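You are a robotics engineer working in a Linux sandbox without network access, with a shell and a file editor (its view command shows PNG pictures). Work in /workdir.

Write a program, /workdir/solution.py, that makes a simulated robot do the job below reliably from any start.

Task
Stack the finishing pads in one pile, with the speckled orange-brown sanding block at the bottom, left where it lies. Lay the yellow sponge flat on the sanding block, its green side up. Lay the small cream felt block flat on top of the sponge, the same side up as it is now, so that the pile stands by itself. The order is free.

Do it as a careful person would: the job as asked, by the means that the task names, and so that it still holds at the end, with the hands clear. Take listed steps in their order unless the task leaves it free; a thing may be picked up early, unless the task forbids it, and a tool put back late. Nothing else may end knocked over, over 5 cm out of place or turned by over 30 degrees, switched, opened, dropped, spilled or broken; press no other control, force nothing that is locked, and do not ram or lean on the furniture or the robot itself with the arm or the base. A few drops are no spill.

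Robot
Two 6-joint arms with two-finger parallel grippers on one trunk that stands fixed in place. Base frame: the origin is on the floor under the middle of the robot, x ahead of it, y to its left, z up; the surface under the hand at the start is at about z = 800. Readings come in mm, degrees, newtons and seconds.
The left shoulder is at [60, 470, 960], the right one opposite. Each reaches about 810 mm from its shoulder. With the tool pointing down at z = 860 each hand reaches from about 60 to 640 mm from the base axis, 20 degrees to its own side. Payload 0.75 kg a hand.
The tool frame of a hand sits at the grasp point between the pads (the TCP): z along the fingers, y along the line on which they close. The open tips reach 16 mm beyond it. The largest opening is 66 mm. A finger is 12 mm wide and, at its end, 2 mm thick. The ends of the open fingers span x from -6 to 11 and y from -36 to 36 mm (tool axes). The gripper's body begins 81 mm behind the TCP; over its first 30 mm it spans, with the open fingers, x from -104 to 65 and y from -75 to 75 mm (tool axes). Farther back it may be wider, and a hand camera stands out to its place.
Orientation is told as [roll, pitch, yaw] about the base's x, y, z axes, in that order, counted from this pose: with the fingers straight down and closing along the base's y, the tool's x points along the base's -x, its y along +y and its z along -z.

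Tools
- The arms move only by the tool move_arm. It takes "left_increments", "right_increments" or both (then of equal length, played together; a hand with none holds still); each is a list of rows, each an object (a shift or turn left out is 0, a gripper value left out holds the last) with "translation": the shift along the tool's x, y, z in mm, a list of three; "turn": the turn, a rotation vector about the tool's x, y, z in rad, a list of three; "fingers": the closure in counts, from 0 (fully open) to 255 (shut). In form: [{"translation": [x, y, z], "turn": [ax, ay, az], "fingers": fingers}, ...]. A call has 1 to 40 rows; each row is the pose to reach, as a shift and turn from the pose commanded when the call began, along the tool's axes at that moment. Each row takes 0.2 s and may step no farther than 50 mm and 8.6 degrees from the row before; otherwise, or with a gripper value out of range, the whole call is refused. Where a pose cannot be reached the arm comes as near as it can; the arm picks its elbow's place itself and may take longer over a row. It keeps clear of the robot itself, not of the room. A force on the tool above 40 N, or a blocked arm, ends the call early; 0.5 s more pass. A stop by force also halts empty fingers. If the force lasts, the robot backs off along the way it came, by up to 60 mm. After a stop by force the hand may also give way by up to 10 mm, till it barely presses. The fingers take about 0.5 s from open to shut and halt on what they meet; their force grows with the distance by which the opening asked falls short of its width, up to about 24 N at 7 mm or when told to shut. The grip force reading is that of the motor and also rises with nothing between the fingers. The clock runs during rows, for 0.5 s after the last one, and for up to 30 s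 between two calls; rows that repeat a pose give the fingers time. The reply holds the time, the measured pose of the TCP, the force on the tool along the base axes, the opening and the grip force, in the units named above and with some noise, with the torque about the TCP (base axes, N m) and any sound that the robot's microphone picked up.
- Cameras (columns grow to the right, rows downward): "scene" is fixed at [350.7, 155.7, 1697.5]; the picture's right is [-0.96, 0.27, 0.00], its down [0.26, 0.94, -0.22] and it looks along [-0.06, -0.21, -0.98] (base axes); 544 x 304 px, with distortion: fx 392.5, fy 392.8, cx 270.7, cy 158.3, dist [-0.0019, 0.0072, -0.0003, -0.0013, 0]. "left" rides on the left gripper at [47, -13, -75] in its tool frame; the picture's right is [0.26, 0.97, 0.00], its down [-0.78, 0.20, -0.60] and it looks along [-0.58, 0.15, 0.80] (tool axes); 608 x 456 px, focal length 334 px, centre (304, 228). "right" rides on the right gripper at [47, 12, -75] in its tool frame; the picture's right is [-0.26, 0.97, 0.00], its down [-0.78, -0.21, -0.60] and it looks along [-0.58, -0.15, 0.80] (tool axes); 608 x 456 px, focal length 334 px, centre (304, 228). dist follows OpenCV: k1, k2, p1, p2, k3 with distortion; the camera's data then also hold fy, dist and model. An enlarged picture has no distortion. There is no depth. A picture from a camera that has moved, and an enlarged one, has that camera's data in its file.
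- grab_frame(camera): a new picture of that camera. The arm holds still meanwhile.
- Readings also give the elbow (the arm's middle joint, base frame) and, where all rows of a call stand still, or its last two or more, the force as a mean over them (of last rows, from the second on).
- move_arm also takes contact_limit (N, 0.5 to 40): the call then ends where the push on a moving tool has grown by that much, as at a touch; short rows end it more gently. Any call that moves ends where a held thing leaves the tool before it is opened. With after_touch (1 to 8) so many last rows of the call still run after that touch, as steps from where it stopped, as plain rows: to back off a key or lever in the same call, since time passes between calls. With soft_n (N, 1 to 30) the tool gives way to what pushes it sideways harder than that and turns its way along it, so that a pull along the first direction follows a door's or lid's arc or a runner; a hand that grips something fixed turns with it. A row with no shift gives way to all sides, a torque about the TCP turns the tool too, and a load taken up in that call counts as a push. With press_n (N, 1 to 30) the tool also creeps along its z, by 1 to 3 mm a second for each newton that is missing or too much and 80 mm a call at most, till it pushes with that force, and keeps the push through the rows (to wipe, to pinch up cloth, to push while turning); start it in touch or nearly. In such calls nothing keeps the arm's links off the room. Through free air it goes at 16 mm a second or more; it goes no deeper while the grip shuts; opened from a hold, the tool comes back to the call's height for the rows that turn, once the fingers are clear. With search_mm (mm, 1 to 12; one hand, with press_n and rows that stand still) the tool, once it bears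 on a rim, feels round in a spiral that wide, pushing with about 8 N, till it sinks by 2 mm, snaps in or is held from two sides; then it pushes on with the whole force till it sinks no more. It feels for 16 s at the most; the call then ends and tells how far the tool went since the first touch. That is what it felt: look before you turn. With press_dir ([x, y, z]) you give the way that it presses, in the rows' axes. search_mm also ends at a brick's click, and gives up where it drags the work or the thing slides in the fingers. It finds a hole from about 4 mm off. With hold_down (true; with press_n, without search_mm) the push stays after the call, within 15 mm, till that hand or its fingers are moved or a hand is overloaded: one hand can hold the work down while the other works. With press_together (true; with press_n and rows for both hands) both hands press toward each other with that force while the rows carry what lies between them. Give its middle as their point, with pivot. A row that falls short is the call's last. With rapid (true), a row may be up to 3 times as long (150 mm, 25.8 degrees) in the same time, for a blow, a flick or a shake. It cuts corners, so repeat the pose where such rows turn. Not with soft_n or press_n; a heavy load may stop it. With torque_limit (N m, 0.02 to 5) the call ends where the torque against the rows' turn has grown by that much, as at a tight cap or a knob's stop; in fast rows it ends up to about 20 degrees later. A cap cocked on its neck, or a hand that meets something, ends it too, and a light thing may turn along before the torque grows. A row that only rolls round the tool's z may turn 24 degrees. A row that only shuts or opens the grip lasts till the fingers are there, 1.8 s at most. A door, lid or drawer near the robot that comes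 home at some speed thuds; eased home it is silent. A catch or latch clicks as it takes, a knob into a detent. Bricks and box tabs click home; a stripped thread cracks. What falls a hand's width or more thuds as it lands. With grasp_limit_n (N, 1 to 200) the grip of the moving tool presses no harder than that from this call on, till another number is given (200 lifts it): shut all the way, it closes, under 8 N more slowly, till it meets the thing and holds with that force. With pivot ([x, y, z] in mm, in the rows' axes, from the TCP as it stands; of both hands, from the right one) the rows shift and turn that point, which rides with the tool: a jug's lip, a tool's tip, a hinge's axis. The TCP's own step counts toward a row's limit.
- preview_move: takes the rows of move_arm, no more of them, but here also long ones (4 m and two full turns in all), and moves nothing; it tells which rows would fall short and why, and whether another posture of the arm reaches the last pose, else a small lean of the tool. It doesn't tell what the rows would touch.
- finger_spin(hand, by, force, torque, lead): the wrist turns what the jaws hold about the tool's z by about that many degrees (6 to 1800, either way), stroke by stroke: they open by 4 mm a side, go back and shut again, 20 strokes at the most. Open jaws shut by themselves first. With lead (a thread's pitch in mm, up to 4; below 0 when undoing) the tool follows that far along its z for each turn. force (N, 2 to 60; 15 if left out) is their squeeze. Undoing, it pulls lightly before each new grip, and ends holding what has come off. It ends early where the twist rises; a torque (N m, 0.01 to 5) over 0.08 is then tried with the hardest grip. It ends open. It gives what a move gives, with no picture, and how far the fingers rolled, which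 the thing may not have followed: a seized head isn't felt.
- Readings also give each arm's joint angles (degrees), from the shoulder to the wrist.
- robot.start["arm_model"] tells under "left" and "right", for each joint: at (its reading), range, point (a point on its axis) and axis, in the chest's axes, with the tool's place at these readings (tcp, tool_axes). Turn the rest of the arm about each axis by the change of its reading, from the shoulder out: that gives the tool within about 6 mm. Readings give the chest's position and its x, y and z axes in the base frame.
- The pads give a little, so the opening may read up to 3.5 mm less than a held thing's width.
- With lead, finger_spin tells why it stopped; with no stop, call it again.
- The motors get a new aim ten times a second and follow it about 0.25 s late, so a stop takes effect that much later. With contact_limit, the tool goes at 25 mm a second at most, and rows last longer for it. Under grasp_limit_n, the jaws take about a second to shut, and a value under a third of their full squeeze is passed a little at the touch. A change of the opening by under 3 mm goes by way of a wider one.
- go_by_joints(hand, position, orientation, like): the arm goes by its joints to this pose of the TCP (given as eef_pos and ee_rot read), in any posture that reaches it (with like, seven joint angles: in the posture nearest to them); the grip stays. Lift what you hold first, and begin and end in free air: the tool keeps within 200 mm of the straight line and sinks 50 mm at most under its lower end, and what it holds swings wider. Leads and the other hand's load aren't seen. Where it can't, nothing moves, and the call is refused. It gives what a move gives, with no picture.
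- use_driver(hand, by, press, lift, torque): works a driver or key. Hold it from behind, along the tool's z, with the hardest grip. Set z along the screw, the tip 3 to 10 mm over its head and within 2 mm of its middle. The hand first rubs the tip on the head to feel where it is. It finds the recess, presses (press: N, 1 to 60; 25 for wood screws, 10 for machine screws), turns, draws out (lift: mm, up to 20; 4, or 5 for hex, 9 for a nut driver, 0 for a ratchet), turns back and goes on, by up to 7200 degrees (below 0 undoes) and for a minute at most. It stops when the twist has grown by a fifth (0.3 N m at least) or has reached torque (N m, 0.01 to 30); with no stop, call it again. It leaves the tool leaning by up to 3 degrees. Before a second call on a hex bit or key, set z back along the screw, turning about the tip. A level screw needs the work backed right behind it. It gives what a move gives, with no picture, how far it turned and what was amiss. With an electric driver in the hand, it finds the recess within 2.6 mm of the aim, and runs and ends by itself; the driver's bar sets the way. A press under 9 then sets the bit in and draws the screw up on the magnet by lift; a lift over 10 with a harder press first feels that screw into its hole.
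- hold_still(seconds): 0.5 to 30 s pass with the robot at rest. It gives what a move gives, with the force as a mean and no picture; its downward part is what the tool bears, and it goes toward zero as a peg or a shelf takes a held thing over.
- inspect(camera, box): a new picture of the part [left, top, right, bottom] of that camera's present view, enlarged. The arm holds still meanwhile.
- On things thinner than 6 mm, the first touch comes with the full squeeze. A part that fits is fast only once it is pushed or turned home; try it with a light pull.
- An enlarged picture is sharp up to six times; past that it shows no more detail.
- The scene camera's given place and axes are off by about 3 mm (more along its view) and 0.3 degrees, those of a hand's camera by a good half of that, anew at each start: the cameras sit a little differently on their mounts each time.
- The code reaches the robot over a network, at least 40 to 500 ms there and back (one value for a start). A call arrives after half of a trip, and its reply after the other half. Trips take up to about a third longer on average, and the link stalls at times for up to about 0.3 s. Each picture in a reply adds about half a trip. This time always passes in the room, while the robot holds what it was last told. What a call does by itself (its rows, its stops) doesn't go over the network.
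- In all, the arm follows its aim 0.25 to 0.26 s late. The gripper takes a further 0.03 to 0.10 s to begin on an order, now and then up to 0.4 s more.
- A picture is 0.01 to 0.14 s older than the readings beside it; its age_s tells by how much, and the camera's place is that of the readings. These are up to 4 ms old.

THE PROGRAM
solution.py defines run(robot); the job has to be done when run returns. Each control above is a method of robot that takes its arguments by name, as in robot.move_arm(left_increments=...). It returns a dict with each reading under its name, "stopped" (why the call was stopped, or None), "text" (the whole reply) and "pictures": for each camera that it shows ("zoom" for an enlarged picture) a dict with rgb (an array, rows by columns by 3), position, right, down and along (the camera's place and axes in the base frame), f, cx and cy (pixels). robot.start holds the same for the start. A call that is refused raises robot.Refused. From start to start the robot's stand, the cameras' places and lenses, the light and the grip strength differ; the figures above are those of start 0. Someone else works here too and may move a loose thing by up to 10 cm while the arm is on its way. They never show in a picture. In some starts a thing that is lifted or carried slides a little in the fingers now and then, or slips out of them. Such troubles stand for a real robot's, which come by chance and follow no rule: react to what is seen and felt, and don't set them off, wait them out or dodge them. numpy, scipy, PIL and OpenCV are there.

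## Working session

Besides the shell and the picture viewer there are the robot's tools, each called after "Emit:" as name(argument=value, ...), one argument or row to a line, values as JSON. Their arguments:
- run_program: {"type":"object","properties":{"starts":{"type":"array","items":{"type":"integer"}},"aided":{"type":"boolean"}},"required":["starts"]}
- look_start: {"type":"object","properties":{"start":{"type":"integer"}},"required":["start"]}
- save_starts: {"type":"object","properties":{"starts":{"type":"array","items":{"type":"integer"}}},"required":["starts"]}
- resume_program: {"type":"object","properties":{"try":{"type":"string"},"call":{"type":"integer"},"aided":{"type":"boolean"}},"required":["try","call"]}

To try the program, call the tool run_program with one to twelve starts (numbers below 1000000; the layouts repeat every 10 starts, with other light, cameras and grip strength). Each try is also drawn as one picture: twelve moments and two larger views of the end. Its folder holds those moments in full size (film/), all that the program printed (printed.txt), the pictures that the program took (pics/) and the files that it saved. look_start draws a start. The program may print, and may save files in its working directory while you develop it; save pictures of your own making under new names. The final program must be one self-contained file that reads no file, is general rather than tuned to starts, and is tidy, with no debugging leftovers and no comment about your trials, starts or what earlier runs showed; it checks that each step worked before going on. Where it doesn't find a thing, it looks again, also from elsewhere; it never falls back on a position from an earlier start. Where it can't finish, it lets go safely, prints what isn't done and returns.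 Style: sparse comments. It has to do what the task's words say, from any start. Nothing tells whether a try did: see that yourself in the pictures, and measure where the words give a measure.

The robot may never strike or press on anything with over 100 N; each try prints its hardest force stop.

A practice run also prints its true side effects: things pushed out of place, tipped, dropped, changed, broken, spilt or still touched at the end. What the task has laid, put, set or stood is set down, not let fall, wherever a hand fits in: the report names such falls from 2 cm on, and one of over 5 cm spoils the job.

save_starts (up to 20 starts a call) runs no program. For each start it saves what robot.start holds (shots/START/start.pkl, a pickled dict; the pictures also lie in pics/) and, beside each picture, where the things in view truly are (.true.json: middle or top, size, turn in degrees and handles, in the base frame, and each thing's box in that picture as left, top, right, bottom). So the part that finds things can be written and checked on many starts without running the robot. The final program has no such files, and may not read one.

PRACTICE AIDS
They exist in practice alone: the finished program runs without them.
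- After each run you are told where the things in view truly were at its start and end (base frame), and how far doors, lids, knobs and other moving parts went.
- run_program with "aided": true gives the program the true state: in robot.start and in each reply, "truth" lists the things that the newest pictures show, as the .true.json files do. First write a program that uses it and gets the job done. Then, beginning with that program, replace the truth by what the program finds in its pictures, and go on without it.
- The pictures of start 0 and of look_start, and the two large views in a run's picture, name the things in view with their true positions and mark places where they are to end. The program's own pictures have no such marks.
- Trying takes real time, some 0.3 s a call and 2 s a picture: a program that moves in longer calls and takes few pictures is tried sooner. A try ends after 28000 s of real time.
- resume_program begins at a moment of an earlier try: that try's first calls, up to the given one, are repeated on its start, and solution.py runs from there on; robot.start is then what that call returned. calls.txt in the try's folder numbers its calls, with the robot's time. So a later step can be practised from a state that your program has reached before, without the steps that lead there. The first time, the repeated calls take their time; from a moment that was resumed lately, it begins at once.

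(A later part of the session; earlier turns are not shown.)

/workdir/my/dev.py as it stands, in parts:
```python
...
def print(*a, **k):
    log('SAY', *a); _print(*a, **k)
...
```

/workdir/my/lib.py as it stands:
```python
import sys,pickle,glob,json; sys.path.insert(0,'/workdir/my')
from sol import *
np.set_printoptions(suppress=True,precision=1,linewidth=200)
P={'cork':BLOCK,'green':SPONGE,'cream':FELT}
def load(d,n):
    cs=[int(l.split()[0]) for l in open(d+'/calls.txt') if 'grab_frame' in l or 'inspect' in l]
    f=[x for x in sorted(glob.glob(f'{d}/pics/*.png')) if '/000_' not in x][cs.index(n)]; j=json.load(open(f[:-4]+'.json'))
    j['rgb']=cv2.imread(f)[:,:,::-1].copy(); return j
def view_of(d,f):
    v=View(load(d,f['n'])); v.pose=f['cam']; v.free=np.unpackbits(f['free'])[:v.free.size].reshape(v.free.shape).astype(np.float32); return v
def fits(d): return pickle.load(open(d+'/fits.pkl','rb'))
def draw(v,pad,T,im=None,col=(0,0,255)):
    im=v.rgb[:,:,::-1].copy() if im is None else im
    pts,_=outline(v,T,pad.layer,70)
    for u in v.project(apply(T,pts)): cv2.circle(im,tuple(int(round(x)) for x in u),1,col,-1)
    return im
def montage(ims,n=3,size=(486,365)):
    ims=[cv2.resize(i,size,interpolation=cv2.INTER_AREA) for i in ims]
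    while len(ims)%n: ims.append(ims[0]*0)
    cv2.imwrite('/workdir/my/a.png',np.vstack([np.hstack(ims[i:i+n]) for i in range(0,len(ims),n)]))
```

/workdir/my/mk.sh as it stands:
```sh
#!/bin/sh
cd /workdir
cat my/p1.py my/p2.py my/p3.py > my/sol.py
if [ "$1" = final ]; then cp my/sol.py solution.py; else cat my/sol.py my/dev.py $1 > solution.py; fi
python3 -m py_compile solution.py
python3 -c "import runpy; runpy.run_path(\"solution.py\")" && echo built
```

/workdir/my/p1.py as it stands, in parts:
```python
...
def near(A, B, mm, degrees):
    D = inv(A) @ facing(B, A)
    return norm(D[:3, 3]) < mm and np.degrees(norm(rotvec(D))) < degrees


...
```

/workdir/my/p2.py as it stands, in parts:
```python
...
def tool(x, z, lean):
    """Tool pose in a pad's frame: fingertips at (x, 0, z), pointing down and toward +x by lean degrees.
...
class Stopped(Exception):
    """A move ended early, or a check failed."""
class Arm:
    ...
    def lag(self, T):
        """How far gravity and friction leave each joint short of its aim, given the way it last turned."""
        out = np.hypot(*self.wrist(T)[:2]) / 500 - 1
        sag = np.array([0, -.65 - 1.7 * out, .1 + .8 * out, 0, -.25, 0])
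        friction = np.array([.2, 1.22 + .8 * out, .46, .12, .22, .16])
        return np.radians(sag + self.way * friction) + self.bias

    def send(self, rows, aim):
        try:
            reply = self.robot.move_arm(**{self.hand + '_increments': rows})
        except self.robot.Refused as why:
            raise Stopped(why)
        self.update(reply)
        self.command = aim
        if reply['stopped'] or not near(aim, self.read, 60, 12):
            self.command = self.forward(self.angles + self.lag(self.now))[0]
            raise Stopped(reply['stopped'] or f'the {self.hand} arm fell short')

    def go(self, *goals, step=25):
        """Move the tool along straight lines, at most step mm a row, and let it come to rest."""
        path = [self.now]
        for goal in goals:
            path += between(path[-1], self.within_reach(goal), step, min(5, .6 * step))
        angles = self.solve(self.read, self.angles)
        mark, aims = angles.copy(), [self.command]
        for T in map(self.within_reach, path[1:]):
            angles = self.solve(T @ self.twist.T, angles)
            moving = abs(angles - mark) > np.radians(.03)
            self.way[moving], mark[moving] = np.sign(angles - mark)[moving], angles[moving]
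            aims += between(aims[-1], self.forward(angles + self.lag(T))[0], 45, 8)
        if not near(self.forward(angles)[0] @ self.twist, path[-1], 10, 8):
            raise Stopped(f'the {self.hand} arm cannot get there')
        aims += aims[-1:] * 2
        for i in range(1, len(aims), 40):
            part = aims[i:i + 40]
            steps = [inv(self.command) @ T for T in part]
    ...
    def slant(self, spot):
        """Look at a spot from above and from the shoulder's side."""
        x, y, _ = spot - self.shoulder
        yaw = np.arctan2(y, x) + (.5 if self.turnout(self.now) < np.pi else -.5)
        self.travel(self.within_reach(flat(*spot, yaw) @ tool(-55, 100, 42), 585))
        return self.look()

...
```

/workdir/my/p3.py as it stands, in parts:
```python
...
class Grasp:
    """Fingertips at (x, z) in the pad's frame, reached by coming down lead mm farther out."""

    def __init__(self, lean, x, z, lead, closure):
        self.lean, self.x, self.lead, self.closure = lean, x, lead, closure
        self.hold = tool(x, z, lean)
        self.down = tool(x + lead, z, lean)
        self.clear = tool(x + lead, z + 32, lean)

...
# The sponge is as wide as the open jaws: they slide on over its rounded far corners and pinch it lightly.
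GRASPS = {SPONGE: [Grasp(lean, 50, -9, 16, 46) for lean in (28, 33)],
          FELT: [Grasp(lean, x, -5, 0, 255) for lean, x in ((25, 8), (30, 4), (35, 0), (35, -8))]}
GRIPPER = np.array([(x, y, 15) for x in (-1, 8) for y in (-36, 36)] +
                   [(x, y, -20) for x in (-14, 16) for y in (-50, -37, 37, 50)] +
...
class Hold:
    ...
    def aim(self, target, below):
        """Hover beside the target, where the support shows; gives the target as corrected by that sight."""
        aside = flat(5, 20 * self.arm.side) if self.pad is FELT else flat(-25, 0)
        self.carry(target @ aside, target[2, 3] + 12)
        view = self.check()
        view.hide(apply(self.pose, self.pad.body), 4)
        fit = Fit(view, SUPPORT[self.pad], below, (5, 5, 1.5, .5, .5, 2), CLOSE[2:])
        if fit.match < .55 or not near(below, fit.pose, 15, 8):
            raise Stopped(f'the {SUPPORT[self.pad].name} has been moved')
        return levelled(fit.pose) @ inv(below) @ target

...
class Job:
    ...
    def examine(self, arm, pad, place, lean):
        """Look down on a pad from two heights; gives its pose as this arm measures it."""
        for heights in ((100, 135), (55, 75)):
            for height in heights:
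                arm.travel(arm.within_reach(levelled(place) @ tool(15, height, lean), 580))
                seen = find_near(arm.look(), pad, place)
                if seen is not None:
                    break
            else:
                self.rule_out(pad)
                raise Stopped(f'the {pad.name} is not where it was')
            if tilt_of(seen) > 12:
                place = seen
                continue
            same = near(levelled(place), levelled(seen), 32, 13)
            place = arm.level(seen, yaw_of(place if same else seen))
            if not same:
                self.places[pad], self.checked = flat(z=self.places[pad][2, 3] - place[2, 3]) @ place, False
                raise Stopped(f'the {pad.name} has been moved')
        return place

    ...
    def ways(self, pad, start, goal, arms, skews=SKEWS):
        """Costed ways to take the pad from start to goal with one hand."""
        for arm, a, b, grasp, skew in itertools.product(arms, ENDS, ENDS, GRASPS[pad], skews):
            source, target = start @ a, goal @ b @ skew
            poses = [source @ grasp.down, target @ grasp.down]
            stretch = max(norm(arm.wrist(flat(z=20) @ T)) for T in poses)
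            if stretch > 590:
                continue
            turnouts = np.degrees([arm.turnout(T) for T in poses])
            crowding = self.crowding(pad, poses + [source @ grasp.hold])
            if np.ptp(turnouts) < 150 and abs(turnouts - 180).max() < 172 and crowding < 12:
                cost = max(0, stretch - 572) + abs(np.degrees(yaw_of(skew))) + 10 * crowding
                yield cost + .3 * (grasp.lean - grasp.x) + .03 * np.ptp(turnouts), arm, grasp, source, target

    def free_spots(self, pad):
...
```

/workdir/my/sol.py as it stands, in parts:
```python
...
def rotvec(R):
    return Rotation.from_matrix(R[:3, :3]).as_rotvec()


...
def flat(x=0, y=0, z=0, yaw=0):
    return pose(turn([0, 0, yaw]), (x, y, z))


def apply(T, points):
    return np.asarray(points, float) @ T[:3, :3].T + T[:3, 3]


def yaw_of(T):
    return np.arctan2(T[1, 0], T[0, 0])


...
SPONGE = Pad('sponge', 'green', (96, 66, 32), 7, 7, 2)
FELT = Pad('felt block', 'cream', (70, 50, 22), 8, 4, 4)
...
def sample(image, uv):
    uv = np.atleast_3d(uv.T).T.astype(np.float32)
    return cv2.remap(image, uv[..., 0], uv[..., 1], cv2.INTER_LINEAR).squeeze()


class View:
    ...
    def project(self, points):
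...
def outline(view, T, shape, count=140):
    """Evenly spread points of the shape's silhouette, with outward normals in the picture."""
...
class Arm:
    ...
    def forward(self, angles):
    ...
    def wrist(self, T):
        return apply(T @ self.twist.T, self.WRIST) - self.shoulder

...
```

```bash
cd /workdir; grep -h STOP runs/*/out.txt | cut -c1-300 | head -20; grep -l STOP runs/*/out.txt; cat > my/t40.py <<'E'
import sys; sys.path.insert(0,'/workdir/my')
from lib import *
import os
class R:
    def __init__(s): s.start=pickle.load(open(sorted(glob.glob('/workdir/shots/*/start.pkl'))[0],'rb'))
arms={h:Arm(R(),h) for h in ('left','right')}
rows=[]
for f in sorted(glob.glob('/workdir/runs/*/moves.pkl')):
    for m in pickle.load(open(f,'rb')):
        if m.get('force') is None: continue
        a=arms[m['hand']]; T,J=a.forward(m['act'])
        rows.append((norm(a.wrist(T)),norm(m['force']),*m['force'],np.degrees(m['act'][2]),f.split('/')[-2],m['n']))
A=np.array([r[:6] for r in rows])
print(len(A))
for lo in range(300,610,10):
    s=(A[:,0]>=lo)&(A[:,0]<lo+10)
    if s.any(): print(lo,s.sum(),'force mean %.1f p95 %.1f max %.1f'%(A[s,1].mean(),np.percentile(A[s,1],95),A[s,1].max()),'elbow %.0f'%A[s,5].mean())
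for r in sorted(rows,key=lambda r:-r[1])[:25]: print(np.round(r[:6],1),r[6:])
E
python3 my/t40.py
```

```text
 48  77.5 STOP stopped in row 5 (left hand): the force on the tool changed by as much as was asked; the commanded pose now lies on the row's line, as far along as the tool got | t: 77.5 left_eef_pos: [439.3, 130.1, 842.8] left_ee_rot: [-0.3, 33.0, 92.3] left_ft_force: [-0.5, 0.1, -1.6] left_moment: 
 93 166.8 STOP stopped in row 2 (right hand): the held thing left the tool; the commanded pose is now the measured one | t: 166.8 left_eef_pos: [278.7, 354.3, 1007.8] left_ee_rot: [-0.6, 21.0, 90.2] left_ft_force: [0.8, 1.3, 0.8] left_mean force: [0.29, 0.07, -0.24] left_moment: [0.01, 0.02, 0.03] l
149 265.8 STOP stopped in row 3 (right hand): the held thing left the tool; the commanded pose is now the measured one | t: 265.8 left_eef_pos: [278.7, 354.3, 1007.9] left_ee_rot: [-0.6, 21.0, 90.2] left_ft_force: [0.3, -0.5, -0.3] left_mean force: [-0.06, -0.01, 0.09] left_moment: [-0.02, 0.01, -0.
305 532.4 STOP stopped in row 2 (right hand): the held thing left the tool; the commanded pose is now the measured one | t: 532.4 left_eef_pos: [278.7, 354.3, 1007.9] left_ee_rot: [-0.6, 21.0, 90.3] left_ft_force: [0.0, -0.2, -0.2] left_mean force: [-0.01, 0.02, 0.03] left_moment: [-0.01, -0.01, 0.0
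 91 125.9 STOP stopped in row 2 (right hand): the held thing left the tool; the commanded pose is now the measured one | t: 125.9 left_eef_pos: [280.3, 355.0, 1008.3] left_ee_rot: [-0.8, 21.1, 90.0] left_ft_force: [0.9, -0.5, 0.0] left_mean force: [0.84, 0.13, -0.02] left_moment: [-0.02, 0.01, 0.0] 
145 199.4 STOP stopped in row 2 (right hand): the held thing left the tool; the commanded pose is now the measured one | t: 199.4 left_eef_pos: [280.3, 355.0, 1008.5] left_ee_rot: [-0.8, 21.1, 90.0] left_ft_force: [-0.1, 0.1, 0.5] left_mean force: [0.03, -0.12, -0.12] left_moment: [0.0, -0.01, 0.01]
221 303.3 STOP stopped in row 2 (right hand): the held thing left the tool; the commanded pose is now the measured one | t: 303.3 left_eef_pos: [280.2, 355.0, 1008.5] left_ee_rot: [-0.9, 21.1, 89.9] left_ft_force: [-0.5, -1.0, -0.8] left_mean force: [0.02, 0.15, -0.52] left_moment: [0.01, 0.01, 0.03
237 330.3 STOP stopped in row 2 (right hand): the held thing left the tool; the commanded pose is now the measured one | t: 330.3 left_eef_pos: [280.2, 355.0, 1008.5] left_ee_rot: [-0.9, 21.1, 89.9] left_ft_force: [0.5, -0.9, -0.4] left_mean force: [-0.1, -0.17, -0.25] left_moment: [-0.01, 0.02, 0.0
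293 410.0 STOP stopped in row 2 (right hand): the held thing left the tool; the commanded pose is now the measured one | t: 410.0 left_eef_pos: [280.2, 355.0, 1008.5] left_ee_rot: [-0.9, 21.1, 89.9] left_ft_force: [0.0, 0.2, -0.1] left_mean force: [0.02, -0.05, -0.07] left_moment: [0.03, -0.01, 0.02
132 225.3 STOP stopped in row 3 (right hand): the held thing left the tool; the commanded pose is now the measured one | t: 225.3 left_eef_pos: [278.8, 354.3, 1008.1] left_ee_rot: [-0.6, 21.0, 90.2] left_ft_force: [-0.4, -0.5, -0.9] left_moment: [0.0, 0.0, -0.01] left_width: 66.0 left_grip_force: 0.
 52  87.8 STOP stopped in row 3 (left hand): the force on the tool passed its limit at 40 N (the readings are from after the stop); the commanded pose is now the measured one | t: 87.8 left_eef_pos: [503.0, -50.5, 906.1] left_ee_rot: [-0.2, 36.6, 100.3] left_ft_force: [-28.0, 25.6, -3.6] left_moment
runs/018_start8/out.txt
runs/024_start3/out.txt
runs/024_start9/out.txt
runs/028_start3/out.txt
runs/031_start552377/out.txt
4982
300 12 force mean 12.2 p95 13.2 max 13.2 elbow 131
310 114 force mean 12.3 p95 14.0 max 14.5 elbow 128
320 401 force mean 12.4 p95 14.1 max 15.4 elbow 126
330 81 force mean 11.9 p95 14.6 max 15.4 elbow 124
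340 8 force mean 11.4 p95 12.6 max 12.8 elbow 122
350 14 force mean 10.7 p95 15.6 max 17.0 elbow 120
360 18 force mean 11.6 p95 14.1 max 14.2 elbow 117
370 6 force mean 11.6 p95 17.2 max 17.7 elbow 114
380 50 force mean 11.5 p95 16.6 max 17.3 elbow 112
390 63 force mean 11.8 p95 17.4 max 17.6 elbow 110
400 91 force mean 9.5 p95 17.2 max 17.9 elbow 107
410 307 force mean 11.5 p95 17.9 max 21.6 elbow 104
420 761 force mean 12.3 p95 18.3 max 22.1 elbow 102
430 615 force mean 11.6 p95 18.1 max 20.6 elbow 100
440 296 force mean 12.1 p95 18.6 max 21.3 elbow 97
450 274 force mean 13.7 p95 19.5 max 20.8 elbow 94
460 218 force mean 13.2 p95 20.6 max 21.7 elbow 91
470 168 force mean 13.0 p95 21.0 max 22.1 elbow 88
480 59 force mean 13.1 p95 21.6 max 23.3 elbow 85
490 50 force mean 13.2 p95 22.9 max 23.4 elbow 82
500 62 force mean 13.6 p95 22.8 max 24.5 elbow 78
510 103 force mean 13.8 p95 23.4 max 25.8 elbow 75
520 92 force mean 14.9 p95 25.6 max 26.8 elbow 71
530 106 force mean 14.8 p95 25.0 max 28.5 elbow 67
540 186 force mean 19.3 p95 26.9 max 29.6 elbow 63
550 198 force mean 16.4 p95 30.2 max 32.1 elbow 59
560 193 force mean 20.8 p95 32.8 max 35.2 elbow 54
570 216 force mean 22.0 p95 33.2 max 36.4 elbow 48
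580 138 force mean 24.7 p95 34.7 max 39.3 elbow 43
590 44 force mean 27.0 p95 37.3 max 38.3 elbow 32
600 32 force mean 15.3 p95 25.8 max 30.6 elbow 4
[585.3  39.3  30.4 -24.8  -1.2  41.2] ('019_start121', 50)
[594.3  38.3 -27.9  26.1  -2.4  33.7] ('017_start7', 77)
[592.8  38.1 -28.   25.6  -3.6  35.2] ('031_start552377', 52)
[591.3  37.3 -27.3  25.3  -2.5  36.4] ('019_start117', 48)
[596.9  36.9  22.5 -29.   -4.2  31. ] ('016_start104', 49)
[595.1  36.9 -28.2  23.6  -3.1  33. ] ('016_start101', 48)
[595.5  36.6 -27.5  24.   -2.   32.5] ('019_start121', 48)
[593.2  36.4 -23.3  27.4  -5.9  34.9] ('018_start9', 141)
[574.6  36.4  23.8 -27.2  -4.3  48.2] ('016_start105', 97)
[575.8  36.   27.3 -23.5  -1.2  47.5] ('016_start101', 50)
[596.2  36.  -26.5 -24.4  -1.   31.7] ('017_start17', 24)
[587.5  36.  -22.5  28.1  -0.3  39.5] ('016_start105', 129)
[590.3  35.8 -26.3  24.2  -2.4  37.3] ('023_start1', 101)
[585.1  35.6 -24.4  25.7  -3.1  41.4] ('016_start105', 48)
[575.   35.5  26.6 -23.4  -1.8  48. ] ('017_start7', 79)
[588.1  35.4 -22.1 -27.6  -0.2  39. ] ('017_start6', 30)
[567.5  35.2  23.3 -26.3  -1.6  52.2] ('014_start5', 52)
[581.3  34.9 -24.4  24.8  -3.1  44. ] ('023_start5', 78)
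[567.2  34.9  23.7 -25.6  -1.1  52.4] ('014_start5', 54)
[587.9  34.9 -26.4  22.7  -1.7  39.2] ('018_start1', 101)
[565.8  34.8  24.2 -25.   -1.1  53.2] ('015_start15', 50)
[596.2  34.8 -25.4  23.7  -2.2  31.8] ('017_start8', 48)
[581.   34.7 -21.3  26.7  -6.3  44.2] ('019_start115', 32)
[576.9  34.7  23.2 -25.8  -1.2  46.9] ('014_start5', 50)
[582.5  34.7 -22.9  25.9  -2.6  43.2] ('018_start5', 69)
```

```bash
cd /workdir; cat > my/t41.py <<'E'
import sys; sys.path.insert(0,'/workdir/my')
from lib import *
class R:
    def __init__(s): s.start=pickle.load(open(sorted(glob.glob('/workdir/shots/*/start.pkl'))[0],'rb'))
a=Arm(R(),'left')
M=pickle.load(open('/workdir/runs/031_start552377/moves.pkl','rb'))
for m in M:
    if m['n']>=48: print(m['n'],m['hand'],'cmd-act',np.round(np.degrees(m['cmd']-m['act']),2).tolist(),'way',m['way'],'moved',np.degrees(m['act']-m['before']),m['force'])
m=[m for m in M if m['n']==52][0]
E=a.forward(m['act'])[0]@inv(a.forward(m['cmd'])[0])
m=[m for m in M if m['n']==54][0]
C=a.forward(m['cmd'])[0]
print('predicted miss',(E@C)[:3,3]-C[:3,3],np.degrees(rotvec(inv(C)@E@C)))
E
python3 my/t41.py; for f in runs/0{17,19,23}*/out.txt; do grep -h "plan" $f | tr '\n' '|' | cut -c1-200; echo; done | sort | uniq | head -60
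```

```text
48 left cmd-act [-0.16, -1.71, -0.65, -0.62, 0.1, 0.06] way [-1. -1. -1. -1.  1.  1.] moved [ 0.  -2.6 -0.3 -2.7  1.6  3.8] [-3.1, 0.0, -10.2]
50 left cmd-act [0.21, -0.31, 0.79, -0.16, -1.03, -0.09] way [ 1.  1. -1. -1.  1.  1.] moved [ 16.7  24.2 -59.1 -23.1  18.8  49.1] [-23.2, 23.0, -2.7]
52 left cmd-act [0.23, -2.75, 1.03, -0.15, -1.01, -0.26] way [ 1. -1.  1.  1. -1. -1.] moved [ 0.2 -3.1  6.4  1.1 -3.6 -1.6] [-28.0, 25.6, -3.6]
54 left cmd-act [-0.26, -4.16, 0.67, 1.03, 0.34, -1.03] way [-1. -1.  1.  1.  1. -1.] moved [-18.4 -27.2  55.9  21.7 -10.3 -45. ] [16.8, -9.8, -5.8]
55 left cmd-act [0.37, -0.85, 0.65, 0.61, -0.51, -0.92] way [ 1.  1.  1.  1. -1. -1.] moved [ -0.2   6.8   3.2   9.3  -6.9 -13.1] [3.1, 2.0, 12.8]
57 left cmd-act [0.28, -2.95, 0.59, 0.39, -0.16, -0.49] way [ 1. -1.  1. -1.  1.  1.] moved [ 0.  -0.1  0.1 -0.2  0.2  0.1] [2.3, -1.3, -1.4]
58 left cmd-act [0.17, -4.08, -0.21, 0.86, 0.15, -0.92] way [ 1. -1. -1. -1.  1.  1.] moved [ 0.1 -3.  -0.7 -4.4  2.6  5.8] [-3.2, 1.2, -8.8]
59 left cmd-act [0.17, -4.05, -0.17, 0.72, 0.03, -0.72] way [ 1. -1. -1. -1.  1.  1.] moved [ 0.  -8.4 -5.2 -8.4  9.8 13.1] [-1.2, 1.1, -9.0]
60 left cmd-act [-0.74, -2.92, 0.65, 0.36, 0.24, -0.84] way [-1. -1.  1. -1.  1. -1.] moved [-12.8 -51.5  41.2 -20.7  16.2   0.9] [11.4, -4.6, 1.9]
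predicted miss [ -0.6   2.6 -20.4] [-1.6 -1.8 -1.3]

  3   9.6 plan right 28 50 [ 472. -284.  816.] yaw -50 stretch 449| 25  57.6 plan right 28 50 [432. -42. 846.] yaw 90 stretch 541| 33  69.4 plan right 28 50 [432. -42. 846.] yaw 90 stretch 549| 61 111
  3   9.6 plan right 28 50 [ 472. -284.  816.] yaw -50 stretch 449| 25  58.4 plan right 28 50 [432. -42. 846.] yaw 90 stretch 541| 31  74.9 plan right 28 50 [432. -42. 846.] yaw 90 stretch 541| 40  94
  3   9.6 plan right 28 50 [437. -51. 846.] yaw 90 stretch 548| 31  51.4 plan left 35 0 [439. -50. 873.] yaw -90 stretch 561| 58  95.8 plan left 35 -8 [397. 129. 811.] yaw -90 stretch 393| 63 106.2 pl
  3   9.6 plan right 33 50 [479. -45. 846.] yaw 90 stretch 569| 31  51.5 plan left 35 -8 [478. -44. 873.] yaw -90 stretch 579|
  3   9.6 plan right 33 50 [481. -53. 846.] yaw 90 stretch 566| 31  53.0 plan left 35 -8 [485. -52. 873.] yaw -82 stretch 577|
  3   9.6 plan right 33 50 [489. -48. 846.] yaw 90 stretch 575| 30  52.1 plan right 28 50 [ 449. -228.  816.] yaw -90 stretch 483| 34  65.8 plan right 28 50 [ 489. -228.  816.] yaw 90 stretch 481| 56 
  3   9.7 plan right 28 50 [429. -48. 846.] yaw 90 stretch 544| 31  51.6 plan left 30 4 [430. -47. 873.] yaw -90 stretch 569| 60  99.5 plan left 30 4 [430. -47. 873.] yaw -90 stretch 563|
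  3   9.7 plan right 28 50 [430. -57. 846.] yaw 90 stretch 538| 31  53.2 plan left 30 4 [430. -54. 873.] yaw -90 stretch 575| 58  98.6 plan left 30 4 [430. -54. 873.] yaw -90 stretch 566|
  3   9.7 plan right 28 50 [436. -44. 846.] yaw 90 stretch 552| 31  52.7 plan left 30 4 [441. -41. 873.] yaw -91 stretch 573|
  3   9.7 plan right 33 50 [428.   4. 846.] yaw 90 stretch 568| 32  56.5 plan right 28 50 [428.   4. 846.] yaw 90 stretch 573| 60  98.7 plan left 25 8 [432.   5. 873.] yaw -91 stretch 551|
  3   9.7 plan right 33 50 [428.   4. 846.] yaw 90 stretch 568| 32  57.1 plan right 28 50 [428.   4. 846.] yaw 90 stretch 573| 60  99.8 plan left 25 8 [419.  -1. 873.] yaw -84 stretch 541|
  3   9.7 plan right 33 50 [435.   4. 846.] yaw 90 stretch 572| 32  57.5 plan right 33 50 [435.   4. 846.] yaw 90 stretch 580| 60 101.1 plan left 25 8 [435.   7. 873.] yaw -90 stretch 551|
  3   9.7 plan right 33 50 [439.   1. 846.] yaw 90 stretch 573| 31  54.0 plan left 25 8 [441.   1. 873.] yaw -90 stretch 559|
  3   9.7 plan right 33 50 [484. -52. 846.] yaw 90 stretch 568| 31  54.2 plan left 25 8 [453. 168. 811.] yaw 170 stretch 574| 52  95.7 plan left 35 -8 [485. -50. 873.] yaw -82 stretch 587| 64 120.8 pl
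  3   9.7 plan right 33 50 [485. -48. 846.] yaw 90 stretch 572| 31  53.3 plan left 35 -8 [485. -46. 873.] yaw -82 stretch 573| 60 103.4 plan left 35 -8 [485. -46. 873.] yaw -90 stretch 573|
  3   9.7 plan right 33 50 [489. -48. 846.] yaw 90 stretch 575| 30  53.2 plan right 28 50 [ 449. -228.  816.] yaw -90 stretch 483| 35  70.7 plan right 28 50 [ 489. -228.  816.] yaw 90 stretch 481|
  3   9.8 plan right 28 50 [436. -46. 846.] yaw 90 stretch 550| 31  57.5 plan left 30 4 [436. -44. 873.] yaw -89 stretch 570|
  3   9.8 plan right 33 50 [436.  -4. 846.] yaw 90 stretch 568| 31  56.7 plan left 25 8 [437.   1. 873.] yaw -91 stretch 557|
  3   9.8 plan right 33 50 [490. -53. 846.] yaw 89 stretch 571| 31  56.6 plan left 35 -8 [492. -52. 873.] yaw -74 stretch 572|
  3   9.9 plan right 33 50 [432.  -3. 846.] yaw 90 stretch 565| 31  60.1 plan left 25 8 [438.   0. 873.] yaw -91 stretch 559|
  3   9.9 plan right 33 50 [437.  -4. 846.] yaw 90 stretch 568| 31  58.7 plan left 25 8 [439.  -3. 873.] yaw -90 stretch 561|
  3   9.9 plan right 33 50 [484. -51. 846.] yaw 91 stretch 568| 31  57.3 plan left 35 -8 [485. -50. 873.] yaw -82 stretch 575|
  3   9.9 plan right 33 50 [485. -42. 846.] yaw 91 stretch 577|  7  23.7 plan right 28 50 [433.  -8. 846.] yaw 89 stretch 572| 35  72.7 plan left 25 8 [434.  -5. 873.] yaw -91 stretch 559|
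  3  10.0 plan right 28 50 [434. -55. 846.] yaw 90 stretch 543| 31  60.3 plan left 30 4 [435. -49. 873.] yaw -91 stretch 575|
  3  10.0 plan right 33 50 [435.   1. 846.] yaw 91 stretch 571| 28  55.0 plan right 33 50 [435.   1. 846.] yaw 91 stretch 562| 56 105.5 plan left 25 8 [437.   2. 873.] yaw -89 stretch 554|
  3  10.0 plan right 33 50 [491. -55. 846.] yaw 89 stretch 571| 28  56.9 plan right 33 50 [491. -55. 846.] yaw 89 stretch 579| 56 107.6 plan left 35 -8 [494. -52. 873.] yaw -74 stretch 573|
  3  10.1 plan right 33 50 [432.   0. 846.] yaw 89 stretch 567| 28  58.0 plan right 28 50 [432.   0. 846.] yaw 89 stretch 575| 53 107.5 plan right 28 50 [432.   0. 846.] yaw 89 stretch 575| 78 157.3 p
  3  10.1 plan right 33 50 [432.   0. 846.] yaw 89 stretch 567| 31  63.6 plan left 25 8 [432. 274. 811.] yaw -90 stretch 395| 52 106.0 plan left 25 8 [433.   1. 873.] yaw -90 stretch 545| 64 134.2 pla
  7  17.5 plan right 28 50 [429. -48. 846.] yaw 90 stretch 544| 43  74.1 plan left 30 4 [430. -47. 873.] yaw -90 stretch 569|
```

```bash
cd /workdir; cat > my/t42.py <<'E'
import sys; sys.path.insert(0,'/workdir/my')
from lib import *
class R:
    def __init__(s): s.start=pickle.load(open(sorted(glob.glob('/workdir/shots/*/start.pkl'))[0],'rb'))
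arms={h:Arm(R(),h) for h in ('left','right')}
for pat in sys.argv[1:]:
  for f in sorted(glob.glob(f'/workdir/runs/{pat}*/moves.pkl')):
    out=[]
    for m in pickle.load(open(f,'rb')):
        a=arms[m['hand']]; T,J=a.forward(m['act']); s=norm(a.wrist(T))
        if s>572 or norm(m['force'])>33: out.append('%d%s/%s:%d(%d)'%(m['n'],m['hand'][0],m['step'],s,norm(m['force'])))
    print(f.split('/')[-2],' '.join(out[:14]))
E
python3 my/t42.py 017 019 031
```

```text
017_start0 49r/15:585(31) 51r/6:596(32) 53r/3:597(28) 55r/4:597(30) 56r/8:596(23)
017_start1 31r/26:604(26) 34r/26:604(24) 38r/26:604(18) 40r/26:605(12) 42r/26:581(28)
017_start17 20r/15:586(33) 24r/4:596(36) 25r/8:598(31) 26r/15:597(14) 47r/6:572(30) 51r/4:581(32) 52r/8:587(10) 57l/26:582(9) 59l/26:579(5) 73l/15:574(30)
017_start2 32l/26:580(31) 34l/26:579(17) 61l/26:578(31) 63l/26:579(26) 77l/15:582(32)
017_start3 65l/26:579(27)
017_start4 51l/15:578(7) 53l/26:579(28) 55l/26:582(25) 65l/26:579(27) 69l/8:576(19) 73l/3:574(25) 75l/8:577(8) 91l/26:581(28) 93l/26:580(11) 107l/15:586(30) 109l/6:579(31) 111l/3:574(32) 113l/4:575(19) 114l/8:583(12)
017_start5 51r/26:605(6) 59r/26:603(24) 63r/26:603(17) 67r/26:604(16) 70r/26:604(16) 74r/26:603(24) 78r/26:604(12) 83r/26:604(20) 88r/26:603(7) 92r/26:603(18) 95r/26:603(16) 98r/26:603(4) 102r/26:603(4) 108r/26:603(14)
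017_start6 26r/6:575(27) 28r/3:575(7) 30r/4:588(35) 31r/8:593(10) 36l/26:578(29)
017_start7 22r/6:578(31) 24r/3:576(12) 26r/4:588(21) 27r/8:595(9) 32l/26:581(13) 34l/26:581(15) 61l/26:579(33) 63l/26:580(30) 77l/15:594(38) 79l/6:574(35) 81l/3:576(31) 83l/4:577(9) 84l/8:584(10)
017_start8 32l/26:580(30) 34l/26:582(29) 48l/15:596(34) 59l/26:579(31) 61l/26:577(10) 75l/15:582(32)
019_start110 26r/4:572(27) 27r/8:577(8) 32l/26:581(12)
019_start111 27r/8:576(8) 32l/26:579(31) 34l/26:578(8) 48l/15:583(33)
019_start112 32l/26:578(30) 34l/26:582(27) 48l/15:585(33) 50l/6:571(34) 55l/8:573(9)
019_start113 32l/26:578(27)
019_start114 32l/26:579(28) 34l/26:581(26) 48l/15:598(31) 50l/6:577(33) 52l/3:578(21) 54l/4:578(10) 55l/8:586(8)
019_start115 26r/4:576(31) 27r/8:581(9) 32l/26:581(34) 34l/26:579(14) 48l/15:581(12) 50l/6:578(29) 52l/3:574(32) 54l/4:574(8) 55l/8:582(9)
019_start116 26r/4:573(31) 27r/8:578(9) 32l/26:576(29)
019_start117 26r/4:573(30) 27r/8:578(9) 32l/26:578(33) 34l/26:580(24) 48l/15:591(37) 52l/3:572(21) 54l/4:574(11) 55l/8:582(16)
019_start118 32l/26:580(31) 34l/26:577(20) 48l/15:580(30)
019_start119 32l/26:576(32) 48l/15:575(32)
019_start120 57l/26:572(29)
019_start121 27r/8:575(8) 32l/26:579(32) 34l/26:580(7) 48l/15:595(36) 50l/6:585(39) 52l/3:587(33) 54l/4:587(8) 55l/8:593(34)
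031_start552377 27r/4:574(30) 28r/8:578(9) 33l/26:579(32) 35l/26:578(23) 50l/15:596(32) 52l/6:592(38)
```

```bash
cd /workdir; cat > my/t43.py <<'E'
import sys; sys.path.insert(0,'/workdir/my')
from lib import *
d='/workdir/runs/031_start552377'
F=fits(d)
ims=[]
f=[f for f in F if f['who']=='aim' and f['pad']=='green'][0]
g=[f for f in F if f['who']=='track' and f['n']==51][0]
v=view_of(d,f); im=draw(v,SPONGE,f['pose']); ims.append(im)
ims.append((v.rgb[:,:,::-1]*(.4+.6*v.free[...,None])).astype(np.uint8))
# what the sponge's outline would be at other hover offsets
base=f['pose']
for dx,dy in ((0,40),(0,20),(25,20),(20,35)):
    T=flat(0,0,0)@base@flat(dx,dy) if base[:3,0]@g['pose'][:3,0]>0 else base@flat(-dx,-dy)
    im=(v.rgb[:,:,::-1]*(.4+.6*v.free[...,None])).astype(np.uint8)
    pts,_=outline(v,T,SPONGE.layer,140); seen=sample(v.free,v.project(apply(T,pts))).mean()
    draw(v,SPONGE,T,im); cv2.putText(im,'aside (%d,%d) seen %.2f'%(5-dx,20-dy,seen),(10,25),0,.8,(0,255,255),2); ims.append(im)
montage(ims)
E
python3 my/t43.py
```

```text
(no output)
```

View /workdir/my/a.png

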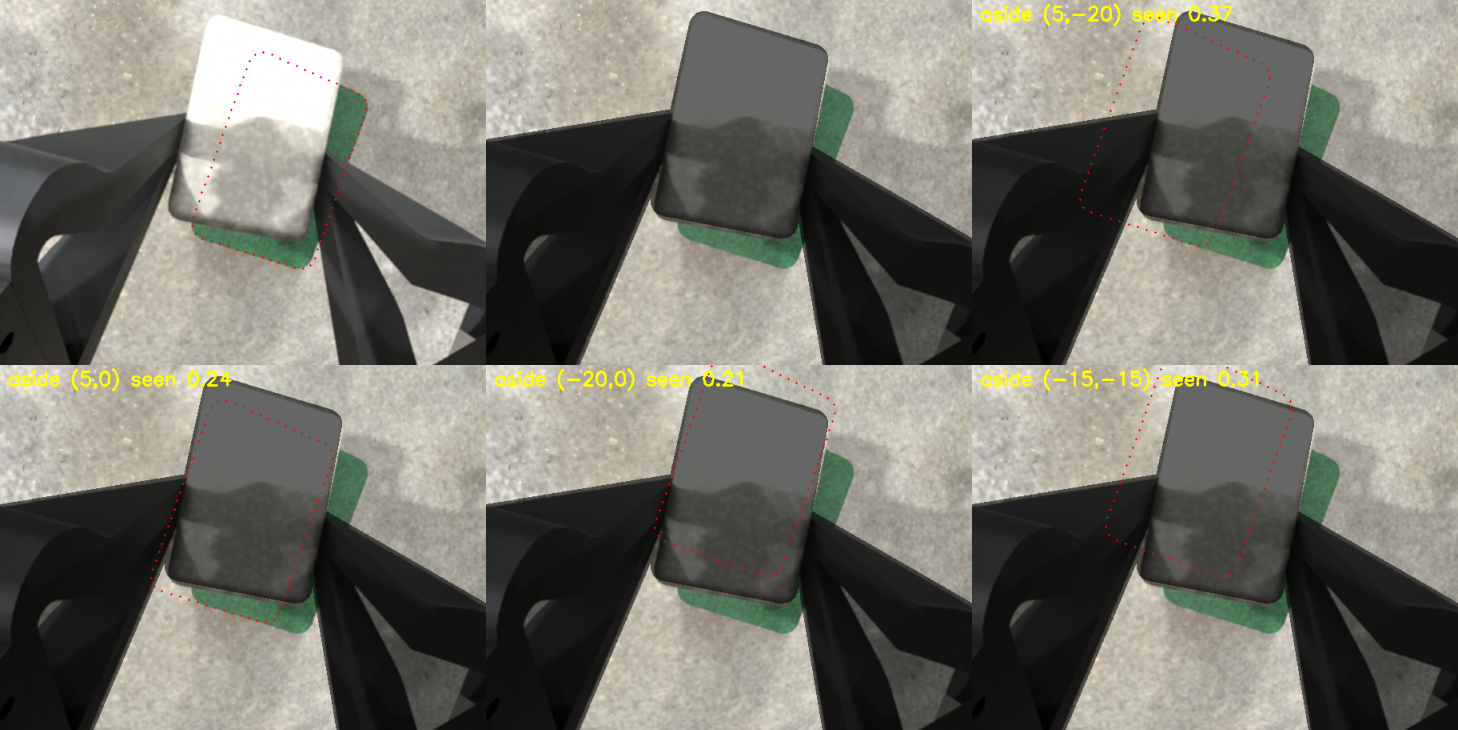

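```bash
cd /workdir; cp my/p2.py my/p2_v30.py; cp my/p3.py my/p3_v30.py; cp my/p1.py my/p1_v30.py; python3 - <<'E'
s=open('my/p2.py').read()
s=s.replace('''        self.command = aim
        if reply['stopped'] or not near(aim, self.read, 60, 12):
            self.command = self.forward(self.angles + self.lag(self.now))[0]
            raise Stopped(reply['stopped'] or f'the {self.hand} arm fell short')

    def go(self, *goals, step=25):
        """Move the tool along straight lines, at most step mm a row, and let it come to rest."""
        path = [self.now]
''','''        self.command = aim
        if reply['stopped']:
            self.command = self.read
            raise Stopped(reply['stopped'])
        if not near(aim, self.read, 60, 12):
            self.command = self.forward(self.angles + self.lag(self.now))[0]
            raise Stopped(f'the {self.hand} arm fell short')

    def go(self, *goals, step=25):
        """Move the tool through the goals. Near full stretch, friction alone can read as a force that stops it."""
        for _ in range(2):
            try:
                return self.follow(goals, step)
            except Stopped as why:
                if 'force' not in str(why) or norm(self.wrist(self.now)) < 565:
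                    raise
        self.follow(goals, step)

    def follow(self, goals, step):
        """Move along straight lines, at most step mm a row, and come to rest."""
        path = [self.now]
''')
open('my/p2.py','w').write(s)
E
my/mk.sh
```

```text
built
```

Emit:
run_program(
  starts=[552377],
  aided=true,
)

```text
start 552377: the program ran to its end; ended at 110 s after 64 calls; force stops 1, the hardest at 40 N; side effects: none; picture: runs/032_start552377/film.png
truly, at the start (base frame, mm): sponge middle [485.0, -230.0, 816.0]; sanding block middle [485.0, -50.0, 815.0], turned -90.0 degrees; hard felt polishing block middle [485.0, 130.0, 811.0], turned -90.0 degrees; pine scrap middle [640.0, -330.0, 809.0], turned -20.0 degrees
truly, at the end (base frame, mm): sponge middle [488.0, -50.0, 846.0]; sanding block middle [485.0, -50.0, 815.0], turned -90.0 degrees; hard felt polishing block middle [491.0, -54.0, 873.0], turned -82.0 degrees; battery pack middle [575.0, -456.0, 826.0], turned -90.0 degrees; pine scrap middle [640.0, -330.0, 809.0], turned -20.0 degrees; driver trigger middle [674.0, -472.0, 826.0], slid to -0.0 (shut 0.0, open 8.0)
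truly, parts that move: driver trigger slides from 0 (shut) to 8 (open) mm: -0 at the start, -0 to -0 on the way, -0 at the end; right long clamp screw handle turns from -3024 (shut) to 1080 (open) degrees: -0 at the start, -0 to -0 on the way, -0 at the end; right long clamp clutch tab turns from 0 (shut) to 9 (open) degrees: -0 at the start, -0 to -0 on the way, -0 at the end; left long clamp screw handle turns from -3888 (shut) to 216 (open) degrees: 0 at the start, 0 to 0 on the way, 0 at the end; right long clamp sliding jaw slides from 68 (shut) to 1000 (open) mm: 871.4 at the start, 871.4 to 871.4 on the way, 871.4 at the end; right long clamp swivel pad slides from -21 (shut) to 8 (open) mm: -0 at the start, -0 to -0 on the way, -0 at the end; left long clamp clutch tab turns from 0 (shut) to 9 (open) degrees: -0 at the start, -0 to -0 on the way, -0 at the end; left long clamp sliding jaw slides from 68 (shut) to 1000 (open) mm: 876.5 at the start, 876.5 to 876.5 on the way, 876.5 at the end
The pile stands.
```

```bash
cd /workdir; awk '$1>=49' runs/032_start552377/out.txt | cut -c1-230; python3 my/t42.py 032
```

```text
 49  81.4 track    cream m0.94 s0.76 c0.83 at [489. 128. 833.] d [-1.7 -0.1 -0.6] [0.1 1.1 0.3] err [ 2. -2.  0.]
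 50  86.4       truth hard f [512.0, -55.0, 893.0] -82.0 3 []
 50  86.4    miss left move [ 1.6 -0.   1.4] [ 0.3 -0.2  0.1] stretch 596
 51  86.4 track    cream m0.79 s0.76 c0.91 at [512. -68. 899.] d [ 1.9  0.3 -1.7] [-0.4  4.  -0.2] err [  0. -13.   6.]
 51  86.4 aim      green m0.89 s0.39 c0.86 at [487. -64. 852.] d [ 1.3 -0.4  0.7] [ 0.  -0.1  0.2] err [ -1. -14.   6.]
 52  87.8       truth hard f [507.0, -56.0, 891.0] -82.0 2 []
 52  87.8 STOP stopped in row 3 (left hand): the force on the tool passed its limit at 40 N (the readings are from after the stop); the commanded pose is now the measured one | t: 87.8 left_eef_pos: [503.0, -50.9, 907.2] left_ee_r
 53  89.7       truth hard f [492.0, -53.0, 889.0] -82.0 1 []
 53  89.7    miss left move [3.  1.7 0. ] [ 0.3 -0.4  0.2] stretch 566
 54  89.7 track    cream m0.76 s0.78 c0.90 at [491. -64. 895.] d [ 0.1 -1.2 -0.8] [ 0.  -1.9 -0.1] err [ -1. -11.   6.]
 55  91.5       truth hard f [491.0, -54.0, 883.0] -82.0 1 []
 56  93.0       truth hard f [491.0, -54.0, 873.0] -82.0 0 []
 57  94.2    miss left release [ 0.6 -1.7  3.7] [0.2 0.4 0.1] stretch 571
 60  98.0 check_pile cream m0.48 s1.00 c0.78 at [490. -42. 882.] d [-4.   3.5  9. ] [-0.2 -1.2  0.4] err [-1. 12.  9.]
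 63 106.2 check_pile cream m1.00 s1.00 c1.00 at [490. -52. 868.] d [ 5.7  1.7 -4.7] [ 0.6 -1.2  0.3] err [-1.  2. -5.]
 63 106.2 check_pile green m0.88 s0.67 c1.00 at [488. -48. 839.] d [ 5.   2.  -2.1] [ 0.2  1.5 -0.2] err [ 0.  2. -7.]
 63 106.2 check_pile green m0.88 s0.67 c1.00 at [488. -48. 839.] d [-5.2 -1.3 -2. ] [-0.3 -1.6 -8.1] err [ 0.  2. -7.]
 63 106.2 check_pile cork  m1.00 s0.24 c0.00 at [485. -49. 808.] d [1.8 0.  0. ] [ 0.  0. -0.] err [-0.  1. -7.]
 63 106.2 check_pile cork  m1.00 s0.24 c0.00 at [485. -49. 808.] d [0.  3.4 0. ] [ 0.   0.  -0.2] err [-0.  1. -7.]
 63 106.2 PILE green [ 3.5 -0.  31. ] tilt 0.0 true [ 3.  0. 31.]
 63 106.2 PILE cream [ 1.9 -5.8 27. ] tilt 0.0 true [ 3. -4. 27.]
 64 110.1 SAY The pile stands.
032_start552377 27r/4:574(30) 28r/8:579(18) 33l/26:579(30) 35l/26:578(6) 50l/15:596(30) 53l/6:567(33) 58l/8:578(9)
```

```bash
cd /workdir; python3 - <<'E'
s=open('my/p3.py').read()
s=s.replace('''    def __init__(self, lean, x, z, lead, closure):
        self.lean, self.x, self.lead, self.closure = lean, x, lead, closure
''','''    def __init__(self, lean, x, z, lead, closure, cost):
        self.lean, self.x, self.lead, self.closure, self.cost = lean, x, lead, closure, cost
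''')
s=s.replace('''GRASPS = {SPONGE: [Grasp(lean, 50, -9, 16, 46) for lean in (28, 33)],
          FELT: [Grasp(lean, x, -5, 0, 255) for lean, x in ((25, 8), (30, 4), (35, 0), (35, -8))]}
''','''# A hand that leans more reaches farther, but comes nearer to the table.
GRASPS = {SPONGE: [Grasp(lean, 50, -9, 16, 46, cost) for lean, cost in ((28, 0), (33, 2), (40, 40))],
          FELT: [Grasp(lean, x, -5, 0, 255, cost)
                 for lean, x, cost in ((25, 8, 0), (30, 4, 3), (35, 0, 5), (35, -8, 8), (40, -12, 50))]}
''')
s=s.replace('''                cost = max(0, stretch - 572) + abs(np.degrees(yaw_of(skew))) + 10 * crowding
                yield cost + .3 * (grasp.lean - grasp.x) + .03 * np.ptp(turnouts), arm, grasp, source, target
''','''                cost = grasp.cost + max(0, stretch - 560) + abs(np.degrees(yaw_of(skew))) + 10 * crowding
                yield cost + .03 * np.ptp(turnouts), arm, grasp, source, target
''')
s=s.replace('''        aside = flat(5, 20 * self.arm.side) if self.pad is FELT else flat(-25, 0)
''','''        inward = np.sign(apply(inv(target), self.arm.shoulder)[1])
        aside = flat(7, 22 * inward) if self.pad is FELT else flat(-25, 0)
''')
s=s.replace("tool(15, height, lean), 580))","tool(15, height, lean), 575))")
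open('my/p3.py','w').write(s)
s=open('my/p2.py').read()
s=s.replace("tool(-55, 100, 42), 585))","tool(-55, 100, 42), 575))")
open('my/p2.py','w').write(s)
E
cat > my/steep.py <<'E'

GRASPS[SPONGE][-1].cost = -50
GRASPS[FELT][-1].cost = -50
E
grep -n "\.x\b" my/p3.py my/dev.py; my/mk.sh my/steep.py
```

```text
my/p3.py:9:        self.lean, self.x, self.lead, self.closure, self.cost = lean, x, lead, closure, cost
my/dev.py:38:    r = _plan(self, *a); log('plan', r[0].hand, r[1].lean, r[1].x, r[3][:3, 3].round(), 'yaw %.0f' % np.degrees(yaw_of(r[3])), 'stretch %d' % norm(r[0].wrist(r[3] @ r[1].clear))); return r
built
```

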